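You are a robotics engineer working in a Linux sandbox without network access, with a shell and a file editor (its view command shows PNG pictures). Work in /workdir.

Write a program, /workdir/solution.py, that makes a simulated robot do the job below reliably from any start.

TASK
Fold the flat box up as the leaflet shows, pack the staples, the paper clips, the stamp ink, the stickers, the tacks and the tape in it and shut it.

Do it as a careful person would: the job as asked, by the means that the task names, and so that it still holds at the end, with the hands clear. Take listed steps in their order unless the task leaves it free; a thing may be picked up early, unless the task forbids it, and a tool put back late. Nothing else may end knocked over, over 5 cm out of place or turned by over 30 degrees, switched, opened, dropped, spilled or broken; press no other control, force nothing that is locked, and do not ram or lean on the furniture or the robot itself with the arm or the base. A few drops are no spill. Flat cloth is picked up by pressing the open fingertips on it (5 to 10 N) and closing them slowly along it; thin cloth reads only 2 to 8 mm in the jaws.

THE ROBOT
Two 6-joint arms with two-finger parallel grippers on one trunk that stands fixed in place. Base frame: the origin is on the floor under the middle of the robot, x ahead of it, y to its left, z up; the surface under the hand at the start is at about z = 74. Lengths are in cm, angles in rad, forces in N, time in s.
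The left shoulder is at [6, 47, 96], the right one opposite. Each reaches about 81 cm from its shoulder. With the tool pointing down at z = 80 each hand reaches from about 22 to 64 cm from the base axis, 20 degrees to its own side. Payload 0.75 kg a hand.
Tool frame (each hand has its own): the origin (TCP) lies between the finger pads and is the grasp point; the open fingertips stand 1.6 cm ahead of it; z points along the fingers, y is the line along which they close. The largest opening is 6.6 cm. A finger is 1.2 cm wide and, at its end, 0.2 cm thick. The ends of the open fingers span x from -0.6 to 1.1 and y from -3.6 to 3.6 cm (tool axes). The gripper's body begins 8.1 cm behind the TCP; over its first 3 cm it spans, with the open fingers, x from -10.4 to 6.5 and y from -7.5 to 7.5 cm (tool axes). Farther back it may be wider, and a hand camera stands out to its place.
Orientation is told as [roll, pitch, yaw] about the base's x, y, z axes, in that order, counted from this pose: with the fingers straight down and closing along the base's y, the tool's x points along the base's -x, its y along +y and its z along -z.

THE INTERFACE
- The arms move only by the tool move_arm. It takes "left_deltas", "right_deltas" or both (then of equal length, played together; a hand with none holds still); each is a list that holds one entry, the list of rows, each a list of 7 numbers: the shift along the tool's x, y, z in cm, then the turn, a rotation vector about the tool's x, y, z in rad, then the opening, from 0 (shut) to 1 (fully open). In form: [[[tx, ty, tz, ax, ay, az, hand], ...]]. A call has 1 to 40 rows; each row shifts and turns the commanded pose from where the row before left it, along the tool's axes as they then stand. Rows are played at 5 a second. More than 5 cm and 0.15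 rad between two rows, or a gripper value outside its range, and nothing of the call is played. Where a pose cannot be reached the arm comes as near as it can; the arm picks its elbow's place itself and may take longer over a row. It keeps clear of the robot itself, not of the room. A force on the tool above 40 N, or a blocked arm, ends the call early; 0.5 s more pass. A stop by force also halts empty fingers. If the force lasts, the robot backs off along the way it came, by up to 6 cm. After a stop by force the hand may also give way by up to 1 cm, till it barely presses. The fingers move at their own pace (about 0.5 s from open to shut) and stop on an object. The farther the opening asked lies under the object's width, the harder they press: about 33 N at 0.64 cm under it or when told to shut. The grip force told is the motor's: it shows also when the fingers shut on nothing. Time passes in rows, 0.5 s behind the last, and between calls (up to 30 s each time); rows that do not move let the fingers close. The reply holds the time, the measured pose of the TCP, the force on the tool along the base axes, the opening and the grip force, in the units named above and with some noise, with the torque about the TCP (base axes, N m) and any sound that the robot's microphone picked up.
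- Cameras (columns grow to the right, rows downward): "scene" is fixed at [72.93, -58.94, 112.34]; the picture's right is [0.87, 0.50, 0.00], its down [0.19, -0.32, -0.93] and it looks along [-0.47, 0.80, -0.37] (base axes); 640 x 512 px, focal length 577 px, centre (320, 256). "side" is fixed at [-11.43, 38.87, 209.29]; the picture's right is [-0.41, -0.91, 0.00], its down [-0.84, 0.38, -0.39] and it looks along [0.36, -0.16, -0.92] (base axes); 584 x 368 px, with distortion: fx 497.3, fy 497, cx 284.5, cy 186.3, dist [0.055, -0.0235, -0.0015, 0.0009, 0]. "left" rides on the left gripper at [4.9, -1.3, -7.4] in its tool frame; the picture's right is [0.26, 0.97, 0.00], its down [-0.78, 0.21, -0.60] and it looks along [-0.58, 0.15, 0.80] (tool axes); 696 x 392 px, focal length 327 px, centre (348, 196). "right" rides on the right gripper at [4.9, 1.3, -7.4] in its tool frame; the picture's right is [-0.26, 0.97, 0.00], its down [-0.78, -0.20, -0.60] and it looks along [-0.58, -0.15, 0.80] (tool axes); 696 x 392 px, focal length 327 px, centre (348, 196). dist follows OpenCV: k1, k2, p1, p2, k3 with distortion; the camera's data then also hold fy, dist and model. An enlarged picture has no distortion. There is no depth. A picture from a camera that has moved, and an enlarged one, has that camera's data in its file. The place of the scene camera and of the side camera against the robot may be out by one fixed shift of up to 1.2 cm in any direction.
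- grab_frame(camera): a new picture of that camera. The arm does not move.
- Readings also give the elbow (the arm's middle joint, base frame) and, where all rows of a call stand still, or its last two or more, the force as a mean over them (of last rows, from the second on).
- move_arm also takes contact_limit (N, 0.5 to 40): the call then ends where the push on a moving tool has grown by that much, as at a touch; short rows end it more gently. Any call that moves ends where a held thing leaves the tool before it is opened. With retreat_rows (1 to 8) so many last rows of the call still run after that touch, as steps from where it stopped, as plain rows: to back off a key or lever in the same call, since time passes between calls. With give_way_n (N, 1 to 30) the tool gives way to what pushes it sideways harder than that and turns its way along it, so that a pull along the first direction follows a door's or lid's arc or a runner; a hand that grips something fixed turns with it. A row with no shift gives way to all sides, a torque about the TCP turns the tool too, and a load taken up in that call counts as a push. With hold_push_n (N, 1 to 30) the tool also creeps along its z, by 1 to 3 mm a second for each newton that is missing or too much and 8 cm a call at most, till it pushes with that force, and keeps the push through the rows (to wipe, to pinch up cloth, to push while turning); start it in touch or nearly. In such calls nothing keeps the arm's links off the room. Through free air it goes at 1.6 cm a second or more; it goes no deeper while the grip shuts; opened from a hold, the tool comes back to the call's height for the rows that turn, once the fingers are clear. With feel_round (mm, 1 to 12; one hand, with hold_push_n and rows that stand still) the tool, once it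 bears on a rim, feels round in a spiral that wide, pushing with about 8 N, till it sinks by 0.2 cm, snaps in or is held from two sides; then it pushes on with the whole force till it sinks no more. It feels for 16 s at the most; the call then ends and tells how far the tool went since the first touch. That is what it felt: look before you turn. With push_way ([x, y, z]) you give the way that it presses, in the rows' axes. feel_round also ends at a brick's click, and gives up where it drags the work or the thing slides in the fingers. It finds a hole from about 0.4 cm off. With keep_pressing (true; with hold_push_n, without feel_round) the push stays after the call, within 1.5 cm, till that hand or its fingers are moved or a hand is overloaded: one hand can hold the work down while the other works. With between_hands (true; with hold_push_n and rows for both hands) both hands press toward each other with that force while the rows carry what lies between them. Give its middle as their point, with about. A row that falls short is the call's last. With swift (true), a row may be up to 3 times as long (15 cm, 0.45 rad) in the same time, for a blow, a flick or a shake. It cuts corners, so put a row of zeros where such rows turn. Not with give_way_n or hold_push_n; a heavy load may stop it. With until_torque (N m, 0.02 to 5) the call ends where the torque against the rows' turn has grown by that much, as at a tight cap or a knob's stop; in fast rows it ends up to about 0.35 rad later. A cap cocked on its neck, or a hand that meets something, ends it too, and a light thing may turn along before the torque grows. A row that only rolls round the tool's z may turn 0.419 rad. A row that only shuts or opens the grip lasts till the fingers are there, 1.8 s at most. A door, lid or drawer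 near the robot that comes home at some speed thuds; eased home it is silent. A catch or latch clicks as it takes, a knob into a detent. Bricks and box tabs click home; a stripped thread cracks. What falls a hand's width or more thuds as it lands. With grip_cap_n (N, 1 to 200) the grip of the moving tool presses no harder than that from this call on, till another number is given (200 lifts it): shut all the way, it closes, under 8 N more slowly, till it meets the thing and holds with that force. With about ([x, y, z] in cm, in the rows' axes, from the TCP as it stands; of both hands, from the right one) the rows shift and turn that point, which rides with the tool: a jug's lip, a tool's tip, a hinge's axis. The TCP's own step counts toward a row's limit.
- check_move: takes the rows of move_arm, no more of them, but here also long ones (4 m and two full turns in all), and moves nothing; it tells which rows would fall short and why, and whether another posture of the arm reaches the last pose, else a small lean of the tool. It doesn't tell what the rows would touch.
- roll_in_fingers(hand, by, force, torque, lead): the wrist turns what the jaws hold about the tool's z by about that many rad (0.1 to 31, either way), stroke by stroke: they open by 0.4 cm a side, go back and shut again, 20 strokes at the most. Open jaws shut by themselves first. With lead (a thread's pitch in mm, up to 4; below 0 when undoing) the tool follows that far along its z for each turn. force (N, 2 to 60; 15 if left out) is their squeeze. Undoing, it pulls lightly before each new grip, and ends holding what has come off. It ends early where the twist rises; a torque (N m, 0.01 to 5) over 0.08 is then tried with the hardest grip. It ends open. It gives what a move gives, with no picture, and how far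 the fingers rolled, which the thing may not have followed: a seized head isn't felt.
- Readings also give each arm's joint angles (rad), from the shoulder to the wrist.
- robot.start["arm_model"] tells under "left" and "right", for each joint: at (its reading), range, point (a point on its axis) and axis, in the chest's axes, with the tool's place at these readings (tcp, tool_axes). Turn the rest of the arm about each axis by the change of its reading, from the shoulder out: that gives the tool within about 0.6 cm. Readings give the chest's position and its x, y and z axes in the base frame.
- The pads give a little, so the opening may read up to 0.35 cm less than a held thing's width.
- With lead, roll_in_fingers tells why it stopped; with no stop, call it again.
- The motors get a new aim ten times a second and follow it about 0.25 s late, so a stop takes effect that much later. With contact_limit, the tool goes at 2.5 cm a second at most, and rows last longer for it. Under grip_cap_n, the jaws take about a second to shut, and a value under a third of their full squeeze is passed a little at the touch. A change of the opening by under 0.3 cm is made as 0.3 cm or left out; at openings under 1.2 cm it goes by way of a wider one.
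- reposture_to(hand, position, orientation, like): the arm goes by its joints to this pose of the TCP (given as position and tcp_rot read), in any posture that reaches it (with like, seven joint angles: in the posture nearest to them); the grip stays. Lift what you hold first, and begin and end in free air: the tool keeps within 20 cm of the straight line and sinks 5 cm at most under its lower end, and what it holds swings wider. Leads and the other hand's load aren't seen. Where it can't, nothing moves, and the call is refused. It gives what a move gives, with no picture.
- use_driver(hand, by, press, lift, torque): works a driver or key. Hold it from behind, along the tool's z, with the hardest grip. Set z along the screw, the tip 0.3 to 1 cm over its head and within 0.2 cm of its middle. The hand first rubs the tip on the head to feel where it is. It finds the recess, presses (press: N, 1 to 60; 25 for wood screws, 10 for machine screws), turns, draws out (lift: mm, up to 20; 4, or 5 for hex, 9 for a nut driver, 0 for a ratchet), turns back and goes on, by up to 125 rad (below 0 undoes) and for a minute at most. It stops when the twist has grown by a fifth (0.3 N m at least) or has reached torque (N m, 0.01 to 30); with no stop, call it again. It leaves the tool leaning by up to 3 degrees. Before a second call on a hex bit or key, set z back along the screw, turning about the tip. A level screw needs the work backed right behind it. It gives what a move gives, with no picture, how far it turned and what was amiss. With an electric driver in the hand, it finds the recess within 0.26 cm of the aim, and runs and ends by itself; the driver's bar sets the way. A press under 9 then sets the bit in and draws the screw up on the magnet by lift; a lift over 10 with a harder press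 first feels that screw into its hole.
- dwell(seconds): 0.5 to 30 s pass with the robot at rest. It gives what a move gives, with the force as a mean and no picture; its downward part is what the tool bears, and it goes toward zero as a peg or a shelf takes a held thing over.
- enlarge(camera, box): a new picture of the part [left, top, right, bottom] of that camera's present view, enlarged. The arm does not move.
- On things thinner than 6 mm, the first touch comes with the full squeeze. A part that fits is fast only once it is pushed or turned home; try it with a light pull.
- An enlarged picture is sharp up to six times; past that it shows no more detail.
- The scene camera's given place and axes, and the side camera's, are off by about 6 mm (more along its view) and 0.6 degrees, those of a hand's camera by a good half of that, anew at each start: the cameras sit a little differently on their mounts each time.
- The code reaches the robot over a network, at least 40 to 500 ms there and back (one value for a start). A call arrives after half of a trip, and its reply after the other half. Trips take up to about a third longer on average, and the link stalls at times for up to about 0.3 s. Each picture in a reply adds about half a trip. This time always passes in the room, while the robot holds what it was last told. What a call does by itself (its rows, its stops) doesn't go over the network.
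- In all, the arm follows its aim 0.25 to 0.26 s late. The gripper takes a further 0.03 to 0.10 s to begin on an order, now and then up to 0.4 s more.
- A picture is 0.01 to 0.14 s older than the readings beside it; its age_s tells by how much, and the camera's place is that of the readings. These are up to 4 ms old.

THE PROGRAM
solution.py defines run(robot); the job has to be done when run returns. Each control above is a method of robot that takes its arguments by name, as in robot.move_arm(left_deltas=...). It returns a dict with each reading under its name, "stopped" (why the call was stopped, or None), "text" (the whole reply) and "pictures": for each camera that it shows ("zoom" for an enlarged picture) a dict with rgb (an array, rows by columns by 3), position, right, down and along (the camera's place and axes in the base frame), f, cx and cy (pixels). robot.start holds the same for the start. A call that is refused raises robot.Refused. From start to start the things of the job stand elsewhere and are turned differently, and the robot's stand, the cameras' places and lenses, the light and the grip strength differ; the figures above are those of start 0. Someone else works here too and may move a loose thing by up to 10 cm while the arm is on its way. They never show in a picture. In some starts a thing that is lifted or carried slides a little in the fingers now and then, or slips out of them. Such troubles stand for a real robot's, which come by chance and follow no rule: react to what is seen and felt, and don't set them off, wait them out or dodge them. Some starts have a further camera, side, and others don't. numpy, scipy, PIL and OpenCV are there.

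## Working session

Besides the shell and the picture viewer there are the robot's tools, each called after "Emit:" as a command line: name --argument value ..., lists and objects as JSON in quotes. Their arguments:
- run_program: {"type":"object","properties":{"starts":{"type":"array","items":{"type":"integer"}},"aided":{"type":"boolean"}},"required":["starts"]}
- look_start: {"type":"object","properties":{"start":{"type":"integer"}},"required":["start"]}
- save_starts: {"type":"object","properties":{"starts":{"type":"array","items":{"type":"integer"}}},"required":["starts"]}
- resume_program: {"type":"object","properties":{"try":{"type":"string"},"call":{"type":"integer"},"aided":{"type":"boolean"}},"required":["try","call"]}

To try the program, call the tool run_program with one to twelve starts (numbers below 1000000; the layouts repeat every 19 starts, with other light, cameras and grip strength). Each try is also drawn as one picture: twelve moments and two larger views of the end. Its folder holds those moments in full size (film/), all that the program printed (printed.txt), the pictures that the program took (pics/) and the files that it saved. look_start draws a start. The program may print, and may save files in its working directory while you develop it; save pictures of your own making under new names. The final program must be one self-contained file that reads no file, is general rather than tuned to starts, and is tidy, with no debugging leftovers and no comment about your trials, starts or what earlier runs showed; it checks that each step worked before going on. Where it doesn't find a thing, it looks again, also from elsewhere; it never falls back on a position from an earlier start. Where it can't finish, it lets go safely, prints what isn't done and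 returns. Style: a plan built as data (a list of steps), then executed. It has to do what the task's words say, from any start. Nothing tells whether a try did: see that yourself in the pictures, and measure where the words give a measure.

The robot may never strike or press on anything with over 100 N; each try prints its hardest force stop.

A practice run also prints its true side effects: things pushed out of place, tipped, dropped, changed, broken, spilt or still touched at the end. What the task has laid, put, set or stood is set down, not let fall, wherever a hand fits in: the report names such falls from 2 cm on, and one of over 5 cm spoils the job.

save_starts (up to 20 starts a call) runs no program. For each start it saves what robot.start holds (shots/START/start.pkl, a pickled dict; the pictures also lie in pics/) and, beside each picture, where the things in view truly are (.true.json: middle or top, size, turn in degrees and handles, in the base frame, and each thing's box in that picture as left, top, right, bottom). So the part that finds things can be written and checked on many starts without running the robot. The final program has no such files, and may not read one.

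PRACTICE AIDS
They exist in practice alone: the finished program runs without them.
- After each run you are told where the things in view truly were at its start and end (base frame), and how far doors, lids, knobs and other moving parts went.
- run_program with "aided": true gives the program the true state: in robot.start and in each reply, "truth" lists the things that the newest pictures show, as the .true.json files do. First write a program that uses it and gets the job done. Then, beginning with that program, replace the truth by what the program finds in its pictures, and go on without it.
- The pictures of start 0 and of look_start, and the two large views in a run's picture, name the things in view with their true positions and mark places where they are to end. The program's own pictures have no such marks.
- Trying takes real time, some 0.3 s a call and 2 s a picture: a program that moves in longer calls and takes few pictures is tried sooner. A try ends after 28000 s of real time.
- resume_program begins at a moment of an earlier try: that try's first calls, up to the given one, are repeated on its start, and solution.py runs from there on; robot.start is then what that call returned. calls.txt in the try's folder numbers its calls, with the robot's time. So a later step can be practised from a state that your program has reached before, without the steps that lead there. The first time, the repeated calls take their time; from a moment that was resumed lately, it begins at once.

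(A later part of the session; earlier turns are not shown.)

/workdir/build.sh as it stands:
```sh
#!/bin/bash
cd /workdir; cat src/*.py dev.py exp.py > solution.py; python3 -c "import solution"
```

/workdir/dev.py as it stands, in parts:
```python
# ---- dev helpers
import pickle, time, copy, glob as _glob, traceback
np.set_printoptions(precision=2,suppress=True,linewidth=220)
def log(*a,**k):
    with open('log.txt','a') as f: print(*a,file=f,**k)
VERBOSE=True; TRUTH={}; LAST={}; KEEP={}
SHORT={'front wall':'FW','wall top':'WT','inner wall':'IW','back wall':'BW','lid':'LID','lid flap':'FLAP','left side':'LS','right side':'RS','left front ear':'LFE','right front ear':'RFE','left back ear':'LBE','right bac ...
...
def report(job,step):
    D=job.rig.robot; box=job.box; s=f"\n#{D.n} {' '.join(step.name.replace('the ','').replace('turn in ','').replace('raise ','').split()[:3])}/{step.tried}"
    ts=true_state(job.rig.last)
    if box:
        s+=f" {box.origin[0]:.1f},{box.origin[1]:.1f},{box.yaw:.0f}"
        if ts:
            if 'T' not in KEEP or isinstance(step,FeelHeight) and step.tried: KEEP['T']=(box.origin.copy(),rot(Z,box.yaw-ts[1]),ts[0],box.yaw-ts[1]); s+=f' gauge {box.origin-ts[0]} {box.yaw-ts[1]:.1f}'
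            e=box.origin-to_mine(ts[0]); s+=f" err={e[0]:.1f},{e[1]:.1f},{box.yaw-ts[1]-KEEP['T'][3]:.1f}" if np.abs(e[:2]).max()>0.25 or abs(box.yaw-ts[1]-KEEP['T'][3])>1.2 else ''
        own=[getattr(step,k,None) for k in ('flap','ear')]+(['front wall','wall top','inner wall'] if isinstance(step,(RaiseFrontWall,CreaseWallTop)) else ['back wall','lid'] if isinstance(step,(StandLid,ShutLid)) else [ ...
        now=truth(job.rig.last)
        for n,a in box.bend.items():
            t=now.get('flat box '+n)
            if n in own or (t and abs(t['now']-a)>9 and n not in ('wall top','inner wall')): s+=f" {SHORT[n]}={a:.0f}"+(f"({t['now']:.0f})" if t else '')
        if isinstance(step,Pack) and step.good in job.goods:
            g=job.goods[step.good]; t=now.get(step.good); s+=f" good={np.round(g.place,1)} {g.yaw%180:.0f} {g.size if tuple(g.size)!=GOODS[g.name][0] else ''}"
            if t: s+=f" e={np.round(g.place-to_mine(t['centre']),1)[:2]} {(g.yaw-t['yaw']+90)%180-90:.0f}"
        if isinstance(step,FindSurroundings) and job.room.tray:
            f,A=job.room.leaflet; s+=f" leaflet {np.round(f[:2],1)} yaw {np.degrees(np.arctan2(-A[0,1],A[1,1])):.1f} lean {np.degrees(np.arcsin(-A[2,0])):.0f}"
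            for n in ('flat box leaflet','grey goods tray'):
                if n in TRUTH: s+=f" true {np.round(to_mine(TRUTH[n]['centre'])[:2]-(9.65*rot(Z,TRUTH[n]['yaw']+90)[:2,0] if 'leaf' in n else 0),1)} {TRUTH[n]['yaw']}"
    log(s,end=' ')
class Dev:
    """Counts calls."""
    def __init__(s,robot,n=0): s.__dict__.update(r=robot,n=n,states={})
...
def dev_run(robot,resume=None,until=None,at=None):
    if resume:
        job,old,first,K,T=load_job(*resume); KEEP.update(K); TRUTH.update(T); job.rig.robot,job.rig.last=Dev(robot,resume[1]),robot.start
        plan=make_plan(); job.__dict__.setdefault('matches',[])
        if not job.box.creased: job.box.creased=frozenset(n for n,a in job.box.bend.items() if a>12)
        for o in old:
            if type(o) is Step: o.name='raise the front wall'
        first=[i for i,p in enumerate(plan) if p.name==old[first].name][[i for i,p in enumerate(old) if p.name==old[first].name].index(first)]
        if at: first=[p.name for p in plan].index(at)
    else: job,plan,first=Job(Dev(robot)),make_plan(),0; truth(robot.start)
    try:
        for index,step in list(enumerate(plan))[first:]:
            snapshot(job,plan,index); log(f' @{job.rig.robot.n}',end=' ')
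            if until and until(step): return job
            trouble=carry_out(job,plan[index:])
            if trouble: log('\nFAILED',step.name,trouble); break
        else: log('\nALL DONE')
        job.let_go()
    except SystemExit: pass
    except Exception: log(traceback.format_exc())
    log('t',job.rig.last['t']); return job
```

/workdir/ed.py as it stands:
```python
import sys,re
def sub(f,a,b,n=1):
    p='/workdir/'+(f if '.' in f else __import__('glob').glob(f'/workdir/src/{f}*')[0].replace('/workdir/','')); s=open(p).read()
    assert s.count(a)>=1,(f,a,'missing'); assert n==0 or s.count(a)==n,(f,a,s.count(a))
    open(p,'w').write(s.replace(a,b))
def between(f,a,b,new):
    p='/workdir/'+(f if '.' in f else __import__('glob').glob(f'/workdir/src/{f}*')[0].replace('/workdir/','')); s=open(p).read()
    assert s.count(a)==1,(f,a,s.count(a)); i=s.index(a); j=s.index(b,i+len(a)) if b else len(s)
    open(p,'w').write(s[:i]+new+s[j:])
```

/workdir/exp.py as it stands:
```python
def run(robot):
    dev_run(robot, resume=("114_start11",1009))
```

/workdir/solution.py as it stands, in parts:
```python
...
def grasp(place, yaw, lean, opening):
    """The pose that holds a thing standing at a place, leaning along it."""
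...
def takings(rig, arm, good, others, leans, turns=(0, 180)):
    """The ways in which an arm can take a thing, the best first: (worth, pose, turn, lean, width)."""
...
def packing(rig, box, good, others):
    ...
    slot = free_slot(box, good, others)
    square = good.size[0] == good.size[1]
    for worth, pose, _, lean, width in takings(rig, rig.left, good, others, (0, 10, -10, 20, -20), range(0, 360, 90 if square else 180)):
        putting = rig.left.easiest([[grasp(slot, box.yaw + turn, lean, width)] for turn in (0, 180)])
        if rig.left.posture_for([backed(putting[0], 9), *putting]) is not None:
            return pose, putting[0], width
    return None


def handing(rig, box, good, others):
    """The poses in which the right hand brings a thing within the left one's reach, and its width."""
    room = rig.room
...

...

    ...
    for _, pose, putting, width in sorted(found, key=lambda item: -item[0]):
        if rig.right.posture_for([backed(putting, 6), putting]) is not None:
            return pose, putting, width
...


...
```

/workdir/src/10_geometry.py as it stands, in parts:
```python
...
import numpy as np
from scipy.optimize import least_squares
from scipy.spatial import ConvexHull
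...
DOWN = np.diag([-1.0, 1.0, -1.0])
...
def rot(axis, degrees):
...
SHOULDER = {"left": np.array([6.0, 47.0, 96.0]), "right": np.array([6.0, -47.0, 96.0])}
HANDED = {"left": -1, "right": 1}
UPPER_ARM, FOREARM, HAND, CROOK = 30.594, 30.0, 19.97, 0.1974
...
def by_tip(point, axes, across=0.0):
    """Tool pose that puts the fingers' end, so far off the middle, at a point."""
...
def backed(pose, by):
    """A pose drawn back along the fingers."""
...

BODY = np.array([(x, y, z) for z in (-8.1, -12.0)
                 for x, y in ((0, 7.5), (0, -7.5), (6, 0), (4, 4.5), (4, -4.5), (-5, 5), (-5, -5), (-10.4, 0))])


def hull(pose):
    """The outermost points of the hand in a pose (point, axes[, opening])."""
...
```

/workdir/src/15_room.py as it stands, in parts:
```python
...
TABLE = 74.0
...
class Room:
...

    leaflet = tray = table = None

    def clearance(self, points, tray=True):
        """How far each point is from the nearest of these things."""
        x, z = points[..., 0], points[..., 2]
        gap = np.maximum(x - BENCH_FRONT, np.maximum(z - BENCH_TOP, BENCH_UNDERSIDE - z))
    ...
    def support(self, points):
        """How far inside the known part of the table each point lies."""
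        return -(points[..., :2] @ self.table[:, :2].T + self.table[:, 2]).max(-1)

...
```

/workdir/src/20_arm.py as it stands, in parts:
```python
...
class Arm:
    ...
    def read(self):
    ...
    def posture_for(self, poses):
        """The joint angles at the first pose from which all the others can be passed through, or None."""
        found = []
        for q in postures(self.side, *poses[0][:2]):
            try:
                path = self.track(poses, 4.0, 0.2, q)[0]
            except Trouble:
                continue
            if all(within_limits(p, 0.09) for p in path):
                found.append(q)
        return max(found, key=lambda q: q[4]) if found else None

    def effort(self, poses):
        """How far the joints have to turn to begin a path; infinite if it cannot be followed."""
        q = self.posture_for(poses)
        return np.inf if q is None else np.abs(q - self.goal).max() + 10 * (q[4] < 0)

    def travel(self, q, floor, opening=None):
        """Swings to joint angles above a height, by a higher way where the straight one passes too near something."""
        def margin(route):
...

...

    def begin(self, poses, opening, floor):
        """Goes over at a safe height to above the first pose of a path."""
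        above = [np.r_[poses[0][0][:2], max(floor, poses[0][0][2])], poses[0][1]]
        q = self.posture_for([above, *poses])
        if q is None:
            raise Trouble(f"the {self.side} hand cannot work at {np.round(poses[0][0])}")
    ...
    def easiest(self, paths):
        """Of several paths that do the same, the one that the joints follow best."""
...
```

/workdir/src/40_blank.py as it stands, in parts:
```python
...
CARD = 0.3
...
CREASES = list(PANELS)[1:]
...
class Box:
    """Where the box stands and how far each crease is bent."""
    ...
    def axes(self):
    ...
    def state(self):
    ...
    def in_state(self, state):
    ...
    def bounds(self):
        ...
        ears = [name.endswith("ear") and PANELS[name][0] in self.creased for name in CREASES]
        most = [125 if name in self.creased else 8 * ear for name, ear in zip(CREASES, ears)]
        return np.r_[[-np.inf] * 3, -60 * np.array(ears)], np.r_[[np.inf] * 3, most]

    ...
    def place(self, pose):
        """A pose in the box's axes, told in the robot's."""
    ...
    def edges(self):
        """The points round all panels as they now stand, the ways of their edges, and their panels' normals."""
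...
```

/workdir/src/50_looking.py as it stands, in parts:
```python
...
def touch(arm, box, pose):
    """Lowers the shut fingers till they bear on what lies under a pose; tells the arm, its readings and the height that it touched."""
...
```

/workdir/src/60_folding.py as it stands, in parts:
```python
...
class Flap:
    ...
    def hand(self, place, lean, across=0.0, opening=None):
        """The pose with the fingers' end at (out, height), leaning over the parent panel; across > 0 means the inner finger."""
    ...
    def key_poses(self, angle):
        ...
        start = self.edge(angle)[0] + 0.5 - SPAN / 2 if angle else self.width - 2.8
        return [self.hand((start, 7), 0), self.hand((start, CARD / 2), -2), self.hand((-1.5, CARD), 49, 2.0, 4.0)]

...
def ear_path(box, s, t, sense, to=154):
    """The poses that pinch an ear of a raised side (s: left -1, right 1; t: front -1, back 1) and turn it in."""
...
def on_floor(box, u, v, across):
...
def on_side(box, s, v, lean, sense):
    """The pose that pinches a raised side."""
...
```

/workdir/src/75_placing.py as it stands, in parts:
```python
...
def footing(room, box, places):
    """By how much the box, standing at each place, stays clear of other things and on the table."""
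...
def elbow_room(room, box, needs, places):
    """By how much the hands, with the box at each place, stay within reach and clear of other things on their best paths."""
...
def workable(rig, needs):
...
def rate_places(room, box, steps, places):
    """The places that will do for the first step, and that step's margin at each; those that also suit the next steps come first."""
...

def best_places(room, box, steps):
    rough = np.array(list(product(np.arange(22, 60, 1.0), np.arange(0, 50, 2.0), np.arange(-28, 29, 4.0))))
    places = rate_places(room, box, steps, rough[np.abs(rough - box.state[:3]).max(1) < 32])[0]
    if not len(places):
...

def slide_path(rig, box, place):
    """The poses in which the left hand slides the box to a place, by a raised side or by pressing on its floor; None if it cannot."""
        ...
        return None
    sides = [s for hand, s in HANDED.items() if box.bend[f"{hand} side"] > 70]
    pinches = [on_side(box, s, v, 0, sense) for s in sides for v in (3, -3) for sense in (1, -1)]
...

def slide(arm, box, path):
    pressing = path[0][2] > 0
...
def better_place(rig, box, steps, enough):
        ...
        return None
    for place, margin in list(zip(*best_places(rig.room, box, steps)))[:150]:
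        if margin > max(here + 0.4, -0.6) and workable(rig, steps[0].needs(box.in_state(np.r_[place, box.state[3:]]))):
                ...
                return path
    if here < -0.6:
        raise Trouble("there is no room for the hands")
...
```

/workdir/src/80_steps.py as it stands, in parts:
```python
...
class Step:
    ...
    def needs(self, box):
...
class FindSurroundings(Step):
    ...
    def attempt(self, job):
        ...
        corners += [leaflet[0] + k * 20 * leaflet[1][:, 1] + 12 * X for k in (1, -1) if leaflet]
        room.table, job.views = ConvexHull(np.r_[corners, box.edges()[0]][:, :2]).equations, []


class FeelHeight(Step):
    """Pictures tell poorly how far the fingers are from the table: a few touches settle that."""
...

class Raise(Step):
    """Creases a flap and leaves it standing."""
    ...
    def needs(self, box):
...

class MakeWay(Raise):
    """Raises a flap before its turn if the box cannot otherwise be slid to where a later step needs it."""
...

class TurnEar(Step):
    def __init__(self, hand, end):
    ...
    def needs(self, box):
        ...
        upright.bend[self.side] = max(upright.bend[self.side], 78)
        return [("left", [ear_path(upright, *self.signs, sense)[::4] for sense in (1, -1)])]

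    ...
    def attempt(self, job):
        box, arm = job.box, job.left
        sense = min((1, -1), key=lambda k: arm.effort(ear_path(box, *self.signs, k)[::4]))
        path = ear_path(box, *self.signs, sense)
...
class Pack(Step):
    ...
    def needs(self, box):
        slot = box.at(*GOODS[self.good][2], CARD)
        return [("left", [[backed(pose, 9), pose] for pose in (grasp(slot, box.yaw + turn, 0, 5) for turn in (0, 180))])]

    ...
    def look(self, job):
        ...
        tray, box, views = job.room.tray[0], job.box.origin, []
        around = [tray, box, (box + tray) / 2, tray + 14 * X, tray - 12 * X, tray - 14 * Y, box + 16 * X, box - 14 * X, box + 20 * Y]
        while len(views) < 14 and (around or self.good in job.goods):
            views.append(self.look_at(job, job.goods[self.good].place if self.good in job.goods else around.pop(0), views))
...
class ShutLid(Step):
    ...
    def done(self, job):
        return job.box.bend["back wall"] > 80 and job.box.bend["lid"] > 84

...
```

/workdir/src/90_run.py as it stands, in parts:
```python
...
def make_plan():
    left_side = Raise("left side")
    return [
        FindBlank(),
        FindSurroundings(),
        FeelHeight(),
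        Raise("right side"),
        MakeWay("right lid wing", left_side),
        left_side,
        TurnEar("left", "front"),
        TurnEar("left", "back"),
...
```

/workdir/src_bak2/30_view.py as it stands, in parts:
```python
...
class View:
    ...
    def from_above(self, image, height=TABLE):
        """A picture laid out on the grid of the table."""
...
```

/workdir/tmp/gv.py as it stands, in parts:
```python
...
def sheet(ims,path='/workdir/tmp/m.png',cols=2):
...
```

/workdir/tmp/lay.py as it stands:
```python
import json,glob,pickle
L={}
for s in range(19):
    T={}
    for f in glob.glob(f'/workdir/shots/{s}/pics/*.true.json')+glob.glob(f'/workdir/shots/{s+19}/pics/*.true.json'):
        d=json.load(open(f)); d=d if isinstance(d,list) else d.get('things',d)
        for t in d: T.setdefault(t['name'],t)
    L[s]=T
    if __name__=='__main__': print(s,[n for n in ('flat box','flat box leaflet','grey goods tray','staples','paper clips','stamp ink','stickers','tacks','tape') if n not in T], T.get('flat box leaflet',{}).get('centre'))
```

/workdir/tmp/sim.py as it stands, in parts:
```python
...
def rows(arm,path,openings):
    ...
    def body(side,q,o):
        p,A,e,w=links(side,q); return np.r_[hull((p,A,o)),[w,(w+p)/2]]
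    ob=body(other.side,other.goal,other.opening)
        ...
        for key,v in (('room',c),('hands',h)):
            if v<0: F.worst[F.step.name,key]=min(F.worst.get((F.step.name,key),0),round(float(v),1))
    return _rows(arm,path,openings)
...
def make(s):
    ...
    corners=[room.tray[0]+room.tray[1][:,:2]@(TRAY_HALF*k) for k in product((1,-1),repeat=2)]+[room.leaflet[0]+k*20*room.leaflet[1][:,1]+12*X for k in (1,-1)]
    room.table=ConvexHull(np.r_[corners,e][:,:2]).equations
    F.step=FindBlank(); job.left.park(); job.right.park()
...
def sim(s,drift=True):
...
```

View /workdir/tmp/m.png

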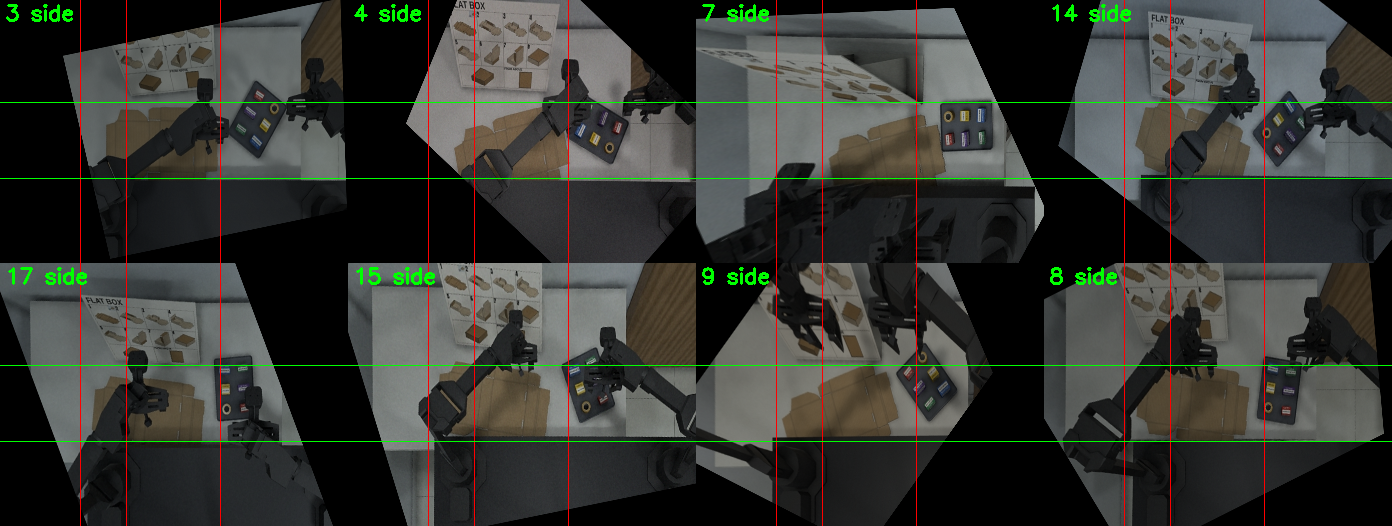

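```bash
cd /workdir && cat > e_.py <<'E'
from ed import *
sub('15','''    leaflet = tray = table = None
''','''    leaflet = tray = table = None

    def widen_table(self, points):
        self.table = ConvexHull(np.r_[np.array(points)[:, :2], self.table.points if self.table else np.zeros((0, 2))])
''')
sub('15','''self.table[:, :2].T + self.table[:, 2])''','''self.table.equations[:, :2].T + self.table.equations[:, 2])''')
sub('80','''        room.table, job.views = ConvexHull(np.r_[corners, box.edges()[0]][:, :2]).equations, []
''','''        room.widen_table([*corners, *box.edges()[0]])
        job.views = []
''')
sub('80','''class Raise(Step):''','''class FeelTable(Step):
    """Beyond the lid's end there may be more room than between the bench and the leaflet."""

    name = "feel how far the table goes"

    def done(self, job):
        return self.touched

    def attempt(self, job):
        shoulder, beside = SHOULDER["left"], job.box.origin[1] + 54 - SHOULDER["left"][1]
        for ahead in (max(50 ** 2 - beside ** 2, 30 ** 2) ** 0.5, 24):
            point = np.array([shoulder[0] + ahead, shoulder[1] + beside, job.box.origin[2]])
            with suppress(Trouble):
                touch(job.left, job.box, by_tip(point, rot(Z, np.degrees(np.arctan2(beside, ahead))) @ DOWN))
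                job.room.widen_table([point])


class Raise(Step):''')
sub('90','''        FeelHeight(),
''','''        FeelHeight(),
        FeelTable(),
''')
sub('75','''np.arange(0, 50, 2.0), np.arange(-28, 29, 4.0))))
    places = rate_places(room, box, steps, rough[np.abs(rough - box.state[:3]).max(1) < 32])[0]''','''np.arange(0, 76, 2.0), np.arange(-36, 29, 4.0))))
    places = rate_places(room, box, steps, rough[np.abs(rough - box.state[:3]).max(1) < 55])[0]''')
between('75','''def slide_path(''','''    sides = [s for''','''def slide_route(room, box, place):
    """The places through which the box gets to another: straight, or else round a corner; None if it cannot."""
    start = box.state[:3]
    for via in ((start + place) / 2, [start[0], place[1], start[2]], [place[0], start[1], place[2]], [min(start[0], place[0]), (start[1] + place[1]) / 2, 0]):
        places = np.r_[np.linspace(start, via, 5), np.linspace(via, place, 5)[1:]]
        clear = footing(room, box, places)
        if clear.min() > min(clear[0], clear[-1], 0.5) - 0.4:
            return places
    return None


def slide_path(rig, box, place):
    """The poses in which the left hand slides the box to a place, by a raised side or by pressing on its floor; None if it cannot."""
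    places = slide_route(rig.room, box, place)
    if places is None:
        return None
''')
between('40','''        most = [125 if''','''        return np.r_[[-np.inf]''','''        most = [(92 if name in ("front wall", "back wall") else 125) if name in self.creased else 8 * ear for name, ear in zip(CREASES, ears)]
''')
sub('80','''job.box.bend["back wall"] > 80 and job.box.bend["lid"] > 84''','''job.box.bend["back wall"] > 78 and job.box.bend["back wall"] + job.box.bend["lid"] > 174''')
sub('80','''        around = [tray, box, (box + tray) / 2, tray + 14 * X, tray - 12 * X, tray - 14 * Y, box + 16 * X, box - 14 * X, box + 20 * Y]
        while len(views) < 14''','''        around = [job.goods[self.good].place] if self.good in job.goods else []
        around += [tray, tray - 8 * X, tray + 8 * X, (box + tray) / 2, box, tray - 14 * Y, box + 16 * X, box - 14 * X, box + 20 * Y]
        while len(views) < 14''')
s=open('tmp/sim.py').read()
s=s.replace("room.table=ConvexHull(np.r_[corners,e][:,:2]).equations","room.widen_table([*corners,*e])")
open('tmp/sim.py','w').write(s)
s=open('dev.py').read()
s=s.replace("        plan=make_plan(); job.__dict__","        if isinstance(job.room.table,np.ndarray): job.room.table=types.SimpleNamespace(equations=job.room.table)\n        plan=make_plan(); job.__dict__").replace("import pickle,","import types, pickle,")
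open('dev.py','w').write(s)
E
python3 e_.py && ./build.sh && timeout 560 python3 tmp/sim.py 3 4 7 14 17 15 9 8 | cut -c1-260
```

```text
3: FAILED raise the left lid wing: there is no room for the hands t=615 cpu=18 
   feel how high the box lies: touches 6 
   raise the right side: [32. 21. -1.] -> [28. 17. -9.] m0.4 -> 2.9 
   raise the left side: [26. 17. -9.] -> [ 39.  61. -35.] m-5.3 -> 3.9 
   turn in the left front ear: [ 41.  60. -35.] -> [39. 64. -7.] m0.5 -> 1.5 
   raise the front wall: [39. 64. -7.] -> [33. 24.  3.] m-inf -> 2.5 
   roll the inner wall over the ears: [33. 24.  3.] -> [32.  8. 22.] m-2.7 -> 1.6 
   raise the left lid wing: !! TROUBLE there is no room for the hands !! TROUBLE there is no room for the hands !! TROUBLE there is no room for the hands !! TROUBLE there is no room for the hands !! TROUBLE there is no room for the hands !! TROUBLE there is no
   worst {('raise the right side', 'room'): -1.7}
4: FAILED raise the left lid wing: there is no room for the hands t=579 cpu=18 
   feel how high the box lies: touches 6 
   raise the left side: [28. 21. 12.] -> [ 39.  58. -37.] m-5.2 -> 4.0 
   turn in the left front ear: [ 40.  57. -37.] -> [ 41.  59. -25.] m0.0 -> 1.6 
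   raise the front wall: [ 41.  59. -25.] -> [31. 24. -5.] m-inf -> 2.2 
   roll the inner wall over the ears: [31. 24. -5.] -> [34. 15. 15.] m-4.5 -> 1.2 
   raise the left lid wing: !! TROUBLE there is no room for the hands !! TROUBLE there is no room for the hands !! TROUBLE there is no room for the hands !! TROUBLE there is no room for the hands !! TROUBLE there is no room for the hands !! TROUBLE there is no
   worst {('turn in the left front ear', 'room'): -0.3}
7: FAILED raise the left side: there is no room for the hands t=216 cpu=12 
   feel how high the box lies: touches 6 
   raise the left side: !! TROUBLE there is no room for the hands !! TROUBLE there is no room for the hands !! TROUBLE there is no room for the hands !! TROUBLE there is no room for the hands !! TROUBLE there is no room for the hands !! TROUBLE there is no roo
   worst {('raise the right side', 'room'): -2.4}
14: done t=1146 cpu=14 
   feel how high the box lies: touches 5 
   raise the left side: [ 26.  30. -18.] -> [ 40.  64. -34.] m-5.3 -> 4.1 
   raise the front wall: [ 41.  63. -34.] -> [32. 24.  0.] m-inf -> 1.2 
   roll the inner wall over the ears: [32. 24. -0.] -> [36. 16.  8.] m-4.2 -> 1.1 
   raise the left lid wing: [36. 17.  8.] -> [ 34.  48. -18.] m-5.0 -> 3.7 stapl:r[29  6] stapl:l[37 41] paper:r[29  6] paper:l[27 45] stamp:r[29  7] stamp:l[34 49] stick:l[39 46] tacks:l[28 50] tape:l[32 43] 
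   stand the back wall up with the lid: [ 33.  46. -18.] -> [35. 16. 13.] m-inf -> 1.4
   worst {('turn in the left front ear', 'room'): -0.7, ('roll the inner wall over the ears', 'room'): 0, ('stand the back wall up with the lid', 'room'): -0.1, ('shut the lid', 'room'): -2.4}
17: FAILED raise the left lid wing: there is no room for the hands t=563 cpu=18 
   feel how high the box lies: touches 4 
   raise the left side: [25. 29. -6.] -> [ 38.  59. -38.] m-5.3 -> 3.9 
   turn in the left front ear: [ 40.  58. -38.] -> [40. 61. -8.] m-0.3 -> 2.4 
   raise the front wall: [40. 61. -8.] -> [31. 26. -7.] m-inf -> 1.3 
   roll the inner wall over the ears: [31. 26. -7.] -> [34. 15. 14.] m-4.5 -> 1.1 
   raise the left lid wing: !! TROUBLE there is no room for the hands !! TROUBLE there is no room for the hands !! TROUBLE there is no room for the hands !! TROUBLE there is no room for the hands !! TROUBLE there is no room for the hands !! TROUBLE there is no
   worst {('raise the right side', 'room'): -2.1}
15: FAILED raise the left side: there is no room for the hands t=194 cpu=15 
   feel how high the box lies: touches 6 
   raise the left side: !! TROUBLE there is no room for the hands !! TROUBLE there is no room for the hands !! TROUBLE there is no room for the hands !! TROUBLE there is no room for the hands !! TROUBLE there is no room for the hands !! TROUBLE there is no roo
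   worst {}
9: done t=1164 cpu=15 
   feel how high the box lies: touches 6 
   raise the left side: [29. 30. 18.] -> [ 39.  63. -36.] m-5.2 -> 4.1 
   turn in the left front ear: [ 41.  62. -36.] -> [39. 62. -3.] m0.4 -> 2.5 
   raise the front wall: [39. 62. -3.] -> [32. 25. -6.] m-inf -> 1.6 
   roll the inner wall over the ears: [32. 25. -6.] -> [36. 25. 10.] m-4.5 -> 1.5 
   raise the left lid wing: [35. 26. 10.] -> [ 34.  47. -18.] m-5.0 -> 3.8 stapl:l[37 40] paper:r[28  2] paper:l[27 44] stamp:l[34 48] stick:r[28  2] stick:l[39 45] tacks:l[28 49] tape:r[32  6] tape:l[32 42] 
   stand the back wall up with the lid: [ 33.  45. -18.] -> [36. 19. 13.] m-inf -> 2.5
   worst {('pack the tacks', 'room'): -0.8, ('shut the lid', 'room'): -1.4}
8: FAILED raise the left side: there is no room for the hands t=173 cpu=13 
   feel how high the box lies: touches 4 
   raise the left side: !! TROUBLE there is no room for the hands !! TROUBLE there is no room for the hands !! TROUBLE there is no room for the hands !! TROUBLE there is no room for the hands !! TROUBLE there is no room for the hands !! TROUBLE there is no roo
   worst {}
```

```bash
cd /workdir && cat > e_.py <<'E'
from ed import *
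sub('10','''from scipy.optimize import''','''from scipy.ndimage import grey_erosion
from scipy.optimize import''')
between('75','def best_places(','def slide(arm','''def best_places(room, box, steps, rough):
    places = rate_places(room, box, steps, rough)[0]
    if not len(places):
        return places, np.zeros(0)
    fine = np.array(list(product((-0.5, -0.25, 0, 0.25, 0.5), (-1, 0, 1), (-2, -1, 0, 1, 2))))
    return rate_places(room, box, steps, np.r_[np.concatenate([place + fine for place in places[:3]]), places[3:300:3]])


def slide_holds(box):
    """The poses by which the left hand can slide the box: pinching a raised side, or else pressing on its floor."""
    sides = [s for hand, s in HANDED.items() if box.bend[f"{hand} side"] > 70]
    if sides:
        return [on_side(box, s, v, 0, sense) for s in sides for v in (3, -3) for sense in (1, -1)]
    return [on_floor(box, u, v, across) for u, v in ((0, 5), (5, 5), (-5, 5), (0, 14), (5, 0), (-5, 14)) for across in (X, -X, Y, -Y)]


class Slides:
    """The ways to all places (x, y, yaw) on a lattice to which the box can be slid, for each hold on it."""

    LEAST, STRIDE, COUNT = np.array([18, -4, -40]), np.array([1.0, 2.0, 4.0]), np.array([45, 41, 19])
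    NEIGHBOURS = np.array(list(product((-1, 0, 1), repeat=3)))
    LENGTHS = np.linalg.norm(NEIGHBOURS * [1, 2, 1.5], axis=1)
    BARRED = 1e4

    def __init__(self, arm, box):
        self.arm, self.box, self.holds, room = arm, box, slide_holds(box), arm.rig.room
        self.own = np.clip(np.int32((box.state[:3] - self.LEAST) // self.STRIDE), 0, self.COUNT - 1)
        self.places = box.state[:3] + (np.moveaxis(np.indices(self.COUNT), 0, -1) - self.own) * self.STRIDE
        clear = np.array([footing(room, box, sheet.reshape(-1, 3)) for sheet in self.places]).reshape(self.COUNT)
        free, self.lengths = clear > min(clear[tuple(self.own)] - 0.2, 0.3), []
        for hold in self.holds:
            least = np.full(self.COUNT, -1.0)
            least[free] = elbow_room(room, box, [("left", [[hold]])], self.places[free])
            toll = np.where(least > 0.5, 0.05 + np.clip(2.5 - np.minimum(clear, least), 0, None) ** 2, self.BARRED)
            self.lengths.append(self.spread(toll))
        self.reached = self.places[np.min(self.lengths, 0) < self.BARRED]

    def spread(self, toll):
        """How long the way to each place is, tolls included."""
        lengths, before = np.full(self.COUNT, self.BARRED), None
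        lengths[tuple(self.own)] = 0 if toll[tuple(self.own)] < self.BARRED else self.BARRED
        while not np.array_equal(lengths, before):
            lengths, before = np.minimum(lengths, grey_erosion(lengths, structure=-self.LENGTHS.reshape(3, 3, 3)) + toll), lengths
        return lengths

    def path(self, place):
        """The poses in which the hand slides the box to a place; None if it cannot."""
        box, found = self.box, []
        for hold, lengths in zip(self.holds, self.lengths):
            cell, route = np.clip(np.int32(np.round((place - box.state[:3]) / self.STRIDE)) + self.own, 0, self.COUNT - 1), [place]
            length = lengths[tuple(cell)]
            while 0 < lengths[tuple(cell)] < self.BARRED:
                around = np.clip(cell + self.NEIGHBOURS, 0, self.COUNT - 1)
                cell = around[np.argmin(lengths[tuple(around.T)] + self.LENGTHS)]
                route.append(self.places[tuple(cell)])
            if length < self.BARRED:
                own = (hold[0] - box.origin) @ box.axes, box.axes.T @ hold[1], hold[2]
                path = [hold] + [Box(x, y, box.origin[2], yaw).place(own) for x, y, yaw in route[:max(len(route) - 1, 1):2][::-1]]
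                found.append((self.arm.effort(path) + 0.15 * np.linalg.norm(own[0] - [0, 6, 0]) + 0.02 * length, path))
        effort, path = min(found, key=lambda item: item[0], default=(np.inf, None))
        return path if effort < np.inf else None


''')
between('75','''    for place, margin in list(zip(*best_places''','''    if here < -0.6:''','''    slides = Slides(rig.left, box)
    for place, margin in list(zip(*best_places(rig.room, box, steps, slides.reached)))[:150]:
        if margin > max(here + 0.4, -0.6) and workable(rig, steps[0].needs(box.in_state(np.r_[place, box.state[3:]]))):
            path = slides.path(place)
            if path:
                log(f'\\n  slide {box.state[:3]} -> {place} margin {here:.1f} -> {margin:.1f}')
                return path
''')
between('80','class MakeWay(Raise):','class TurnEar(Step):','')
sub('90','''    left_side = Raise("left side")
''','')
sub('90','''        MakeWay("right lid wing", left_side),
        left_side,
''','''        Raise("left side"),
''')
E
python3 e_.py && ./build.sh && timeout 560 python3 tmp/sim.py 3 4 7 14 17 15 9 8 | cut -c1-260
```

```text
3: done t=1254 cpu=27 
   feel how high the box lies: touches 6 
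   raise the right side: [32. 21. -1.] -> [28. 18. -9.] m0.4 -> 2.8 
   raise the left side: [26. 18. -9.] -> [ 39.  58. -38.] m-5.3 -> 4.0 
   turn in the left front ear: [ 40.  57. -38.] -> [ 42.  59. -32.] m-0.1 -> 1.4 
   raise the front wall: [ 42.  59. -32.] -> [33. 24.  3.] m-inf -> 2.4 
   roll the inner wall over the ears: [33. 24.  3.] -> [32.  8. 22.] m-2.6 -> 1.6 
   raise the left lid wing: [32.  9. 22.] -> [ 33.  44. -18.] m-5.3 -> 3.5 stapl:r[27 -1] stapl:l[37 37] paper:r[28 -1] paper:l[27 41] stamp:r[28 -1] stamp:l[34 45] stick:r[29 -1] stick:l[39 42] tacks:r[27 -1] tacks:l[28 46] tape:r[29 -1] tape:l[32 39] 
   stand the back wall up with the lid: [ 32.  42. -18.] -> [35. 20. 12.] m-inf -> 1.6
   worst {('raise the right side', 'room'): -1.6, ('turn in the left front ear', 'room'): -0.3, ('pack the tacks', 'room'): -0.8, ('shut the lid', 'room'): -1.6}
4: done t=1209 cpu=24 
   feel how high the box lies: touches 6 
   raise the left side: [28. 21. 12.] -> [ 39.  58. -37.] m-5.2 -> 4.0 
   turn in the left front ear: [ 40.  57. -37.] -> [ 41.  60. -19.] m-0.0 -> 1.5 
   raise the front wall: [ 41.  60. -19.] -> [31. 24. -5.] m-inf -> 2.2 
   roll the inner wall over the ears: [31. 24. -5.] -> [34. 15. 15.] m-4.5 -> 1.3 
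   raise the left lid wing: [34. 16. 15.] -> [ 34.  44. -18.] m-5.2 -> 3.8 stapl:r[27 -1] stapl:l[37 37] paper:l[27 41] stamp:r[27 -1] stamp:l[34 45] stick:r[28 -1] stick:l[39 42] tacks:r[27 -1] tacks:l[28 46] tape:r[28 -1] tape:l[32 40] 
   stand the back wall up with the lid: [ 33.  42. -18.] -> [36. 21.  8.] m-inf -> 1.7
   worst {('turn in the left front ear', 'room'): -0.1, ('turn in the right front ear', 'room'): -0.3, ('pack the tacks', 'room'): -0.6}
7: FAILED raise the left side: there is no room for the hands t=216 cpu=8 
   feel how high the box lies: touches 6 
   raise the left side: !! TROUBLE there is no room for the hands !! TROUBLE there is no room for the hands !! TROUBLE there is no room for the hands !! TROUBLE there is no room for the hands !! TROUBLE there is no room for the hands !! TROUBLE there is no roo
   worst {('raise the right side', 'room'): -2.4}
14: done t=1161 cpu=17 
   feel how high the box lies: touches 5 
   raise the left side: [ 26.  30. -18.] -> [ 39.  64. -38.] m-5.3 -> 4.1 
   turn in the left front ear: [ 40.  62. -38.] -> [40. 63. -8.] m-0.2 -> 2.4 
   raise the front wall: [40. 64. -8.] -> [32. 24. -0.] m-inf -> 1.1 
   roll the inner wall over the ears: [32. 24. -0.] -> [36. 16.  9.] m-4.5 -> 1.1 
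   raise the left lid wing: [36. 17.  9.] -> [ 34.  48. -17.] m-5.0 -> 3.6 stapl:r[29  6] stapl:l[38 41] paper:r[29  6] paper:l[27 44] stamp:r[29  7] stamp:l[34 48] stick:l[39 46] tacks:l[28 50] tape:l[33 43] 
   stand the back wall up with the lid: [ 33.  45. -17.] -> [35. 16. 13.] m-inf -> 1.4
   worst {('roll the inner wall over the ears', 'room'): 0, ('shut the lid', 'room'): -2.4}
17: done t=1143 cpu=15 
   feel how high the box lies: touches 4 
   raise the left side: [25. 29. -6.] -> [ 39.  60. -35.] m-5.3 -> 4.1 
   turn in the left front ear: [ 41.  59. -35.] -> [40. 61. -5.] m0.7 -> 2.6 
   raise the front wall: [40. 61. -5.] -> [33. 26. -1.] m-inf -> 1.4 
   roll the inner wall over the ears: [33. 26. -1.] -> [35. 26. 10.] m-4.0 -> 0.9 
   raise the left lid wing: [35. 27. 10.] -> [ 35.  44. -16.] m-5.0 -> 3.9 stapl:r[34  8] stapl:l[39 38] paper:l[28 41] stamp:r[34  8] stamp:l[35 45] stick:l[40 43] tacks:l[29 46] tape:l[34 40] 
   stand the back wall up with the lid: [ 34.  42. -16.] -> [36. 20. 12.] m-inf -> 2.0
   worst {('raise the right side', 'room'): -2.1, ('pack the tacks', 'room'): -0.5, ('shut the lid', 'room'): -1.1}
15: done t=1173 cpu=16 
   feel how high the box lies: touches 6 
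   raise the left side: [29. 29. -8.] -> [ 38.  62. -40.] m-5.2 -> 4.0 
   turn in the left front ear: [ 40.  60. -40.] -> [39. 62. -4.] m-0.4 -> 2.4 
   raise the front wall: [39. 63. -4.] -> [31. 22. -5.] m-inf -> 2.0 
   roll the inner wall over the ears: [31. 22. -5.] -> [37. 15.  6.] m-4.5 -> 1.9 
   raise the left lid wing: [37. 16.  6.] -> [ 35.  47. -16.] m-3.0 -> 3.7 stapl:r[27  0] stapl:l[38 40] paper:l[28 43] stamp:r[28  0] stamp:l[35 47] stick:l[40 45] tacks:r[28  1] tacks:l[29 49] !! TROUBLE the left hand cannot work at [33. 42. 77.] 
   stand the back wall up with the lid: [ 34.  44. -16.] -> [37. 13. 13.] m-inf -> 3.4
   worst {('pack the paper clips', 'room'): -1.4, ('shut the lid', 'room'): -0.6}
9: done t=1173 cpu=15 
   feel how high the box lies: touches 6 
   raise the left side: [29. 30. 18.] -> [ 39.  62. -35.] m-5.2 -> 4.0 
   turn in the left front ear: [ 41.  61. -35.] -> [39. 62. -4.] m0.6 -> 2.5 
   raise the front wall: [39. 62. -4.] -> [32. 26.  2.] m-inf -> 1.5 
   roll the inner wall over the ears: [32. 26.  2.] -> [36. 24. 10.] m-4.0 -> 1.5 
   raise the left lid wing: [36. 25. 10.] -> [ 35.  46. -16.] m-5.0 -> 3.7 stapl:l[38 40] paper:r[28  2] paper:l[28 43] stamp:l[35 47] stick:r[28  2] stick:l[40 45] tacks:l[29 48] tape:r[32  6] tape:l[33 42] 
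   stand the back wall up with the lid: [ 34.  44. -16.] -> [37. 20.  7.] m-inf -> 2.3
   worst {('pack the tacks', 'room'): -0.5}
8: done t=1152 cpu=15 
   feel how high the box lies: touches 4 
   raise the left side: [31. 29. -6.] -> [ 39.  62. -38.] m-5.2 -> 4.0 
   turn in the left front ear: [ 40.  61. -38.] -> [39. 63. -4.] m-0.1 -> 2.7 
   raise the front wall: [39. 63. -4.] -> [33. 25. -0.] m-inf -> 1.7 
   roll the inner wall over the ears: [33. 25. -0.] -> [36. 24. 10.] m-3.7 -> 1.7 
   raise the left lid wing: [36. 25. 10.] -> [ 36.  46. -13.] m-5.0 -> 3.5 stapl:r[29 10] stapl:l[40 40] paper:r[29 10] paper:l[29 42] stamp:r[29 10] stamp:l[36 47] stick:l[41 45] tacks:l[30 48] tape:l[35 41] 
   stand the back wall up with the lid: [ 35.  44. -13.] -> [38. 17.  8.] m-inf -> 3.1
   worst {('stand the back wall up with the lid', 'room'): -0.1}
```

```bash
cd /workdir && python3 - <<'E'
s=open('tmp/sim.py').read()
s=s.replace("""            if v<0: F.worst[F.step.name,key]=min(F.worst.get((F.step.name,key),0),round(float(v),1))""","""            if v<-0.25 and v<F.worst.get((F.step.name[-16:],key),(0,))[0]:
                k=int(arm.rig.room.clearance(b,tray=not isinstance(F.step,Pack)).argmin())
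                F.worst[F.step.name[-16:],key]=(round(float(v),1),arm.side[0],k,str(np.round(b[k])),'>'.join(f.name for f in traceback.extract_stack()[-7:-2] if f.name not in ('carry_out','sim','attempt','mapstar','worker','run')))""")
open('tmp/sim.py','w').write(s)
E
timeout 560 python3 tmp/sim.py 3 7 14 17 15 9 6 16 | grep -v "^   [a-v]" | cut -c1-900
```

```text
3: done t=1254 cpu=23 
   worst {('e the right side', 'room'): (-1.6, 'l', 22, '[17. 19. 89.]', 'fold>bear>move'), ('e left front ear', 'room'): (-0.3, 'l', 14, '[18. 56. 90.]', 'move'), ('pack the tacks', 'room'): (-0.8, 'l', 13, '[18. 50. 88.]', 'put>put>move'), ('shut the lid', 'room'): (-1.6, 'l', 21, '[17. 55. 88.]', 'move')}
7: FAILED raise the left side: there is no room for the hands t=216 cpu=8 
   worst {('e the right side', 'room'): (-2.4, 'l', 22, '[16.  2. 89.]', 'fold>bear>move')}
14: done t=1161 cpu=16 
   worst {('shut the lid', 'room'): (-2.4, 'l', 21, '[16. 51. 88.]', 'move')}
17: done t=1143 cpu=13 
   worst {('e the right side', 'room'): (-2.1, 'l', 22, '[16. 30. 89.]', 'fold>bear>move'), ('pack the tacks', 'room'): (-0.5, 'l', 16, '[18. 50. 90.]', 'look>look_at>look_from>travel>rise'), ('shut the lid', 'room'): (-1.1, 'l', 21, '[17. 55. 88.]', 'move')}
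15: done t=1173 cpu=16 
   worst {(' the paper clips', 'room'): (-1.4, 'l', 16, '[17. 46. 89.]', 'put>put>move'), ('shut the lid', 'room'): (-0.6, 'l', 21, '[18. 48. 88.]', 'move')}
9: done t=1173 cpu=16 
   worst {('pack the tacks', 'room'): (-0.5, 'l', 16, '[18. 52. 89.]', 'put>put>move')}
6: done t=1175 cpu=13 
   worst {('e right back ear', 'room'): (-0.5, 'l', 13, '[63. 53. 86.]', 'move'), (' right front ear', 'room'): (-0.8, 'l', 13, '[64. 37. 86.]', 'move')}
16: done t=1100 cpu=15 
   worst {}
```

```bash
cd /workdir && cat > e_.py <<'E'
from ed import *
sub('10','''(-5, -5), (-10.4, 0))])
''','''(-5, -5), (-10.4, 0))]
                + [(x, y, -HAND) for x, y in product((2, -2), repeat=2)])
''')
between('20','''    def effort(self, poses):''','''    def travel(self''','''    def effort(self, poses):
        """How far the joints have to turn to begin a path, and how cramped it is; infinite if it cannot be followed."""
        q = self.posture_for(poses)
        room = self.rig.room.clearance(np.concatenate([hull(pose) for pose in poses]), False).min()
        return np.inf if q is None else np.abs(q - self.goal).max() + 10 * (q[4] < 0) + 3 * max(1.5 - room, 0)

''')
sub('20','''        above = [np.r_[poses[0][0][:2], max(floor, poses[0][0][2])], poses[0][1]]
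        q = self.posture_for([above, *poses])
''','''        q = self.posture_for(from_above(poses, floor))
''')
sub('10','''BODY = np.array(''','''def from_above(poses, height):
    return [(np.r_[poses[0][0][:2], max(height, poses[0][0][2])], *poses[0][1:]), *poses]


BODY = np.array(''')
sub('70','''        putting = rig.left.easiest([[grasp(slot, box.yaw + turn, lean, width)] for turn in (0, 180)])
        if rig.left.posture_for([backed(putting[0], 9), *putting]) is not None:
            return pose, putting[0], width
''','''        putting = rig.left.easiest([from_above([grasp(slot, box.yaw + turn, lean, width)], box.above) for turn in (0, 180)])
        if rig.left.posture_for(putting) is not None:
            return pose, putting[1], width
''')
sub('70','''posture_for([backed(putting, 6), putting])''','''posture_for(from_above([putting], TABLE + 8))''')
sub('80','''        return [("left", [[backed(pose, 9), pose] for pose in (grasp(slot, box.yaw + turn, 0, 5) for turn in (0, 180))])]''',
'''        return [("left", [from_above([grasp(slot, box.yaw + turn, 0, 5)], box.above) for turn in (0, 180)])]''')
E
python3 e_.py && ./build.sh && sed -i 's/return np.r_\[hull((p,A,o)),\[w,(w+p)\/2\]\]/return np.r_[hull((p,A,o)),[(w+p)\/2]]/' tmp/sim.py && timeout 580 python3 tmp/sim.py $(seq 0 18) > tmp/sim_all.txt; grep -v "^   [a-v]" tmp/sim_all.txt | cut -c1-600; grep TROUBLE tmp/sim_all.txt | cut -c1-250; grep -A12 "^7:" tmp/sim_all.txt | cut -c1-200
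```

```text
0: done t=1203 cpu=22 
   worst {}
1: done t=1076 cpu=13 
   worst {}
2: done t=1159 cpu=19 
   worst {}
3: done t=1245 cpu=27 
   worst {('e the right side', 'room'): (-1.9, 'l', 25, '[17. 18. 87.]', 'fold>bear>move'), ('e left front ear', 'room'): (-0.3, 'l', 14, '[18. 56. 90.]', 'move')}
4: done t=1207 cpu=23 
   worst {('e the right side', 'room'): (-0.6, 'l', 23, '[18. 21. 87.]', 'fold>bear>move'), (' right front ear', 'room'): (-0.3, 'l', 13, '[56. 48. 86.]', 'move')}
5: done t=1154 cpu=17 
   worst {}
6: done t=1166 cpu=14 
   worst {('e right back ear', 'room'): (-0.5, 'l', 13, '[63. 53. 86.]', 'move'), (' right front ear', 'room'): (-0.8, 'l', 13, '[64. 37. 86.]', 'move')}
7: done t=1208 cpu=24 
   worst {('e the right side', 'room'): (-1.9, 'l', 23, '[16.  7. 87.]', 'fold>bear>move')}
8: done t=1152 cpu=16 
   worst {}
9: done t=1172 cpu=17 
   worst {('pack the tacks', 'room'): (-0.5, 'l', 16, '[18. 52. 89.]', 'put>put>move')}
10: done t=1147 cpu=15 
   worst {('e right back ear', 'room'): (-0.4, 'l', 13, '[64. 55. 86.]', 'move'), (' right front ear', 'room'): (-0.7, 'l', 13, '[64. 39. 86.]', 'move')}
11: done t=1130 cpu=14 
   worst {}
12: done t=1120 cpu=14 
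   worst {}
13: done t=1197 cpu=20 
   worst {}
14: done t=1153 cpu=16 
   worst {('e the right side', 'room'): (-0.9, 'l', 25, '[17. 36. 87.]', 'fold>bear>move')}
15: done t=1165 cpu=17 
   worst {(' the paper clips', 'room'): (-1.4, 'l', 16, '[17. 46. 89.]', 'put>put>move')}
16: done t=1099 cpu=14 
   worst {}
17: done t=1162 cpu=15 
   worst {(' the paper clips', 'room'): (-2.0, 'l', 16, '[16. 46. 89.]', 'put>put>move'), ('pack the tacks', 'room'): (-0.8, 'l', 16, '[18. 51. 89.]', 'put>put>move')}
18: done t=1169 cpu=14 
   worst {}
7: done t=1208 cpu=24 
   feel how high the box lies: touches 6 
   raise the right side: [26.  5. 13.] -> [29.  7.  7.] m0.3 -> 2.8 
   raise the left side: [27.  7.  7.] -> [ 39.  46. -35.] m-5.2 -> 3.5 
   turn in the left front ear: [ 40.  45. -35.] -> [ 41.  49. -17.] m0.1 -> 1.7 
   raise the front wall: [ 41.  49. -17.] -> [34. 22.  3.] m-inf -> 3.5 
   roll the inner wall over the ears: [34. 22.  3.] -> [32.  8. 24.] m-1.9 -> 1.7 
   raise the left lid wing: [32.  9. 24.] -> [ 33.  29. -17.] m-5.3 -> 3.2 stapl:r[28 -1] stapl:l[37 22] paper:r[28 -1] paper:l[27 26] stamp:r[27 -1] stamp:l[34 30] stick:r[27 -1] stick:l[39 27] tacks
   stand the back wall up with the lid: [ 33.  26. -17.] -> [35. 18. 12.] m-inf -> 1.8
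   worst {('e the right side', 'room'): (-1.9, 'l', 23, '[16.  7. 87.]', 'fold>bear>move')}
8: done t=1152 cpu=16 
   feel how high the box lies: touches 4 
   raise the left side: [31. 29. -6.] -> [ 39.  62. -38.] m-5.2 -> 4.0 
```

```bash
cd /workdir && cat > e_.py <<'E'
from ed import *
sub('60','''self.hand((-1.5, CARD), 49, 2.0, 4.0)]''','''self.hand((-2.4, CARD), 49, 1.0, 2.0)]''')
between('70','''    for worth, pose, _, lean, width in takings(rig, rig.left''','''def handing(''','''    found = []
    for worth, pose, _, lean, width in takings(rig, rig.left, good, others, (0, 10, -10, 20, -20), range(0, 360, 90 if square else 180))[:24]:
        for turn in (0, 180):
            putting = grasp(slot, box.yaw + turn, lean, width)
            found.append((worth - rig.left.effort(from_above([putting], box.above)), pose, putting, width))
    worth, *best = max(found, key=lambda item: item[0], default=[-np.inf])
    return best if worth > -np.inf else None


''')
sub('80','''ear_path(upright, *self.signs, sense)[::4]''','''ear_path(upright, *self.signs, sense)[::2]''')
sub('80','''ear_path(box, *self.signs, k)[::4]''','''ear_path(box, *self.signs, k)[::2]''')
s=open('dev.py').read()
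s=s.replace("VERBOSE=True","VERBOSE=False")
s=s.replace("""    log(s,end=' ')
class Dev""","""    log(s,end=' ')
    if open('log.txt').read().count('TROUBLE')>7 or job.rig.last['t']>3300: log('ABORT'); raise SystemExit
class Dev""")
open('dev.py','w').write(s)
E
python3 e_.py && printf 'def run(robot):\n    dev_run(robot)\n' > exp.py && ./build.sh && timeout 580 python3 tmp/sim.py 3 4 6 7 9 10 14 15 17 13 > tmp/sim_all.txt; grep -v "^   [a-v]" tmp/sim_all.txt | cut -c1-600; grep TROUBLE tmp/sim_all.txt | cut -c1-250
```

```text
3: done t=1266 cpu=28 
   worst {}
4: done t=1211 cpu=23 
   worst {('e the right side', 'room'): (-0.6, 'l', 23, '[18. 21. 87.]', 'fold>bear>move')}
6: done t=1166 cpu=14 
   worst {('e right back ear', 'room'): (-0.5, 'l', 13, '[63. 53. 86.]', 'move'), (' right front ear', 'room'): (-0.8, 'l', 13, '[64. 37. 86.]', 'move')}
7: done t=1221 cpu=27 
   worst {}
9: done t=1166 cpu=17 
   worst {}
10: done t=1146 cpu=15 
   worst {('e right back ear', 'room'): (-0.4, 'l', 13, '[64. 55. 86.]', 'move'), (' right front ear', 'room'): (-0.7, 'l', 13, '[64. 39. 86.]', 'move')}
14: done t=1170 cpu=22 
   worst {}
15: done t=1168 cpu=19 
   worst {}
17: done t=1147 cpu=17 
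   worst {('e the right side', 'room'): (-0.6, 'l', 25, '[18. 27. 87.]', 'fold>bear>move')}
13: done t=1194 cpu=20 
   worst {}
```

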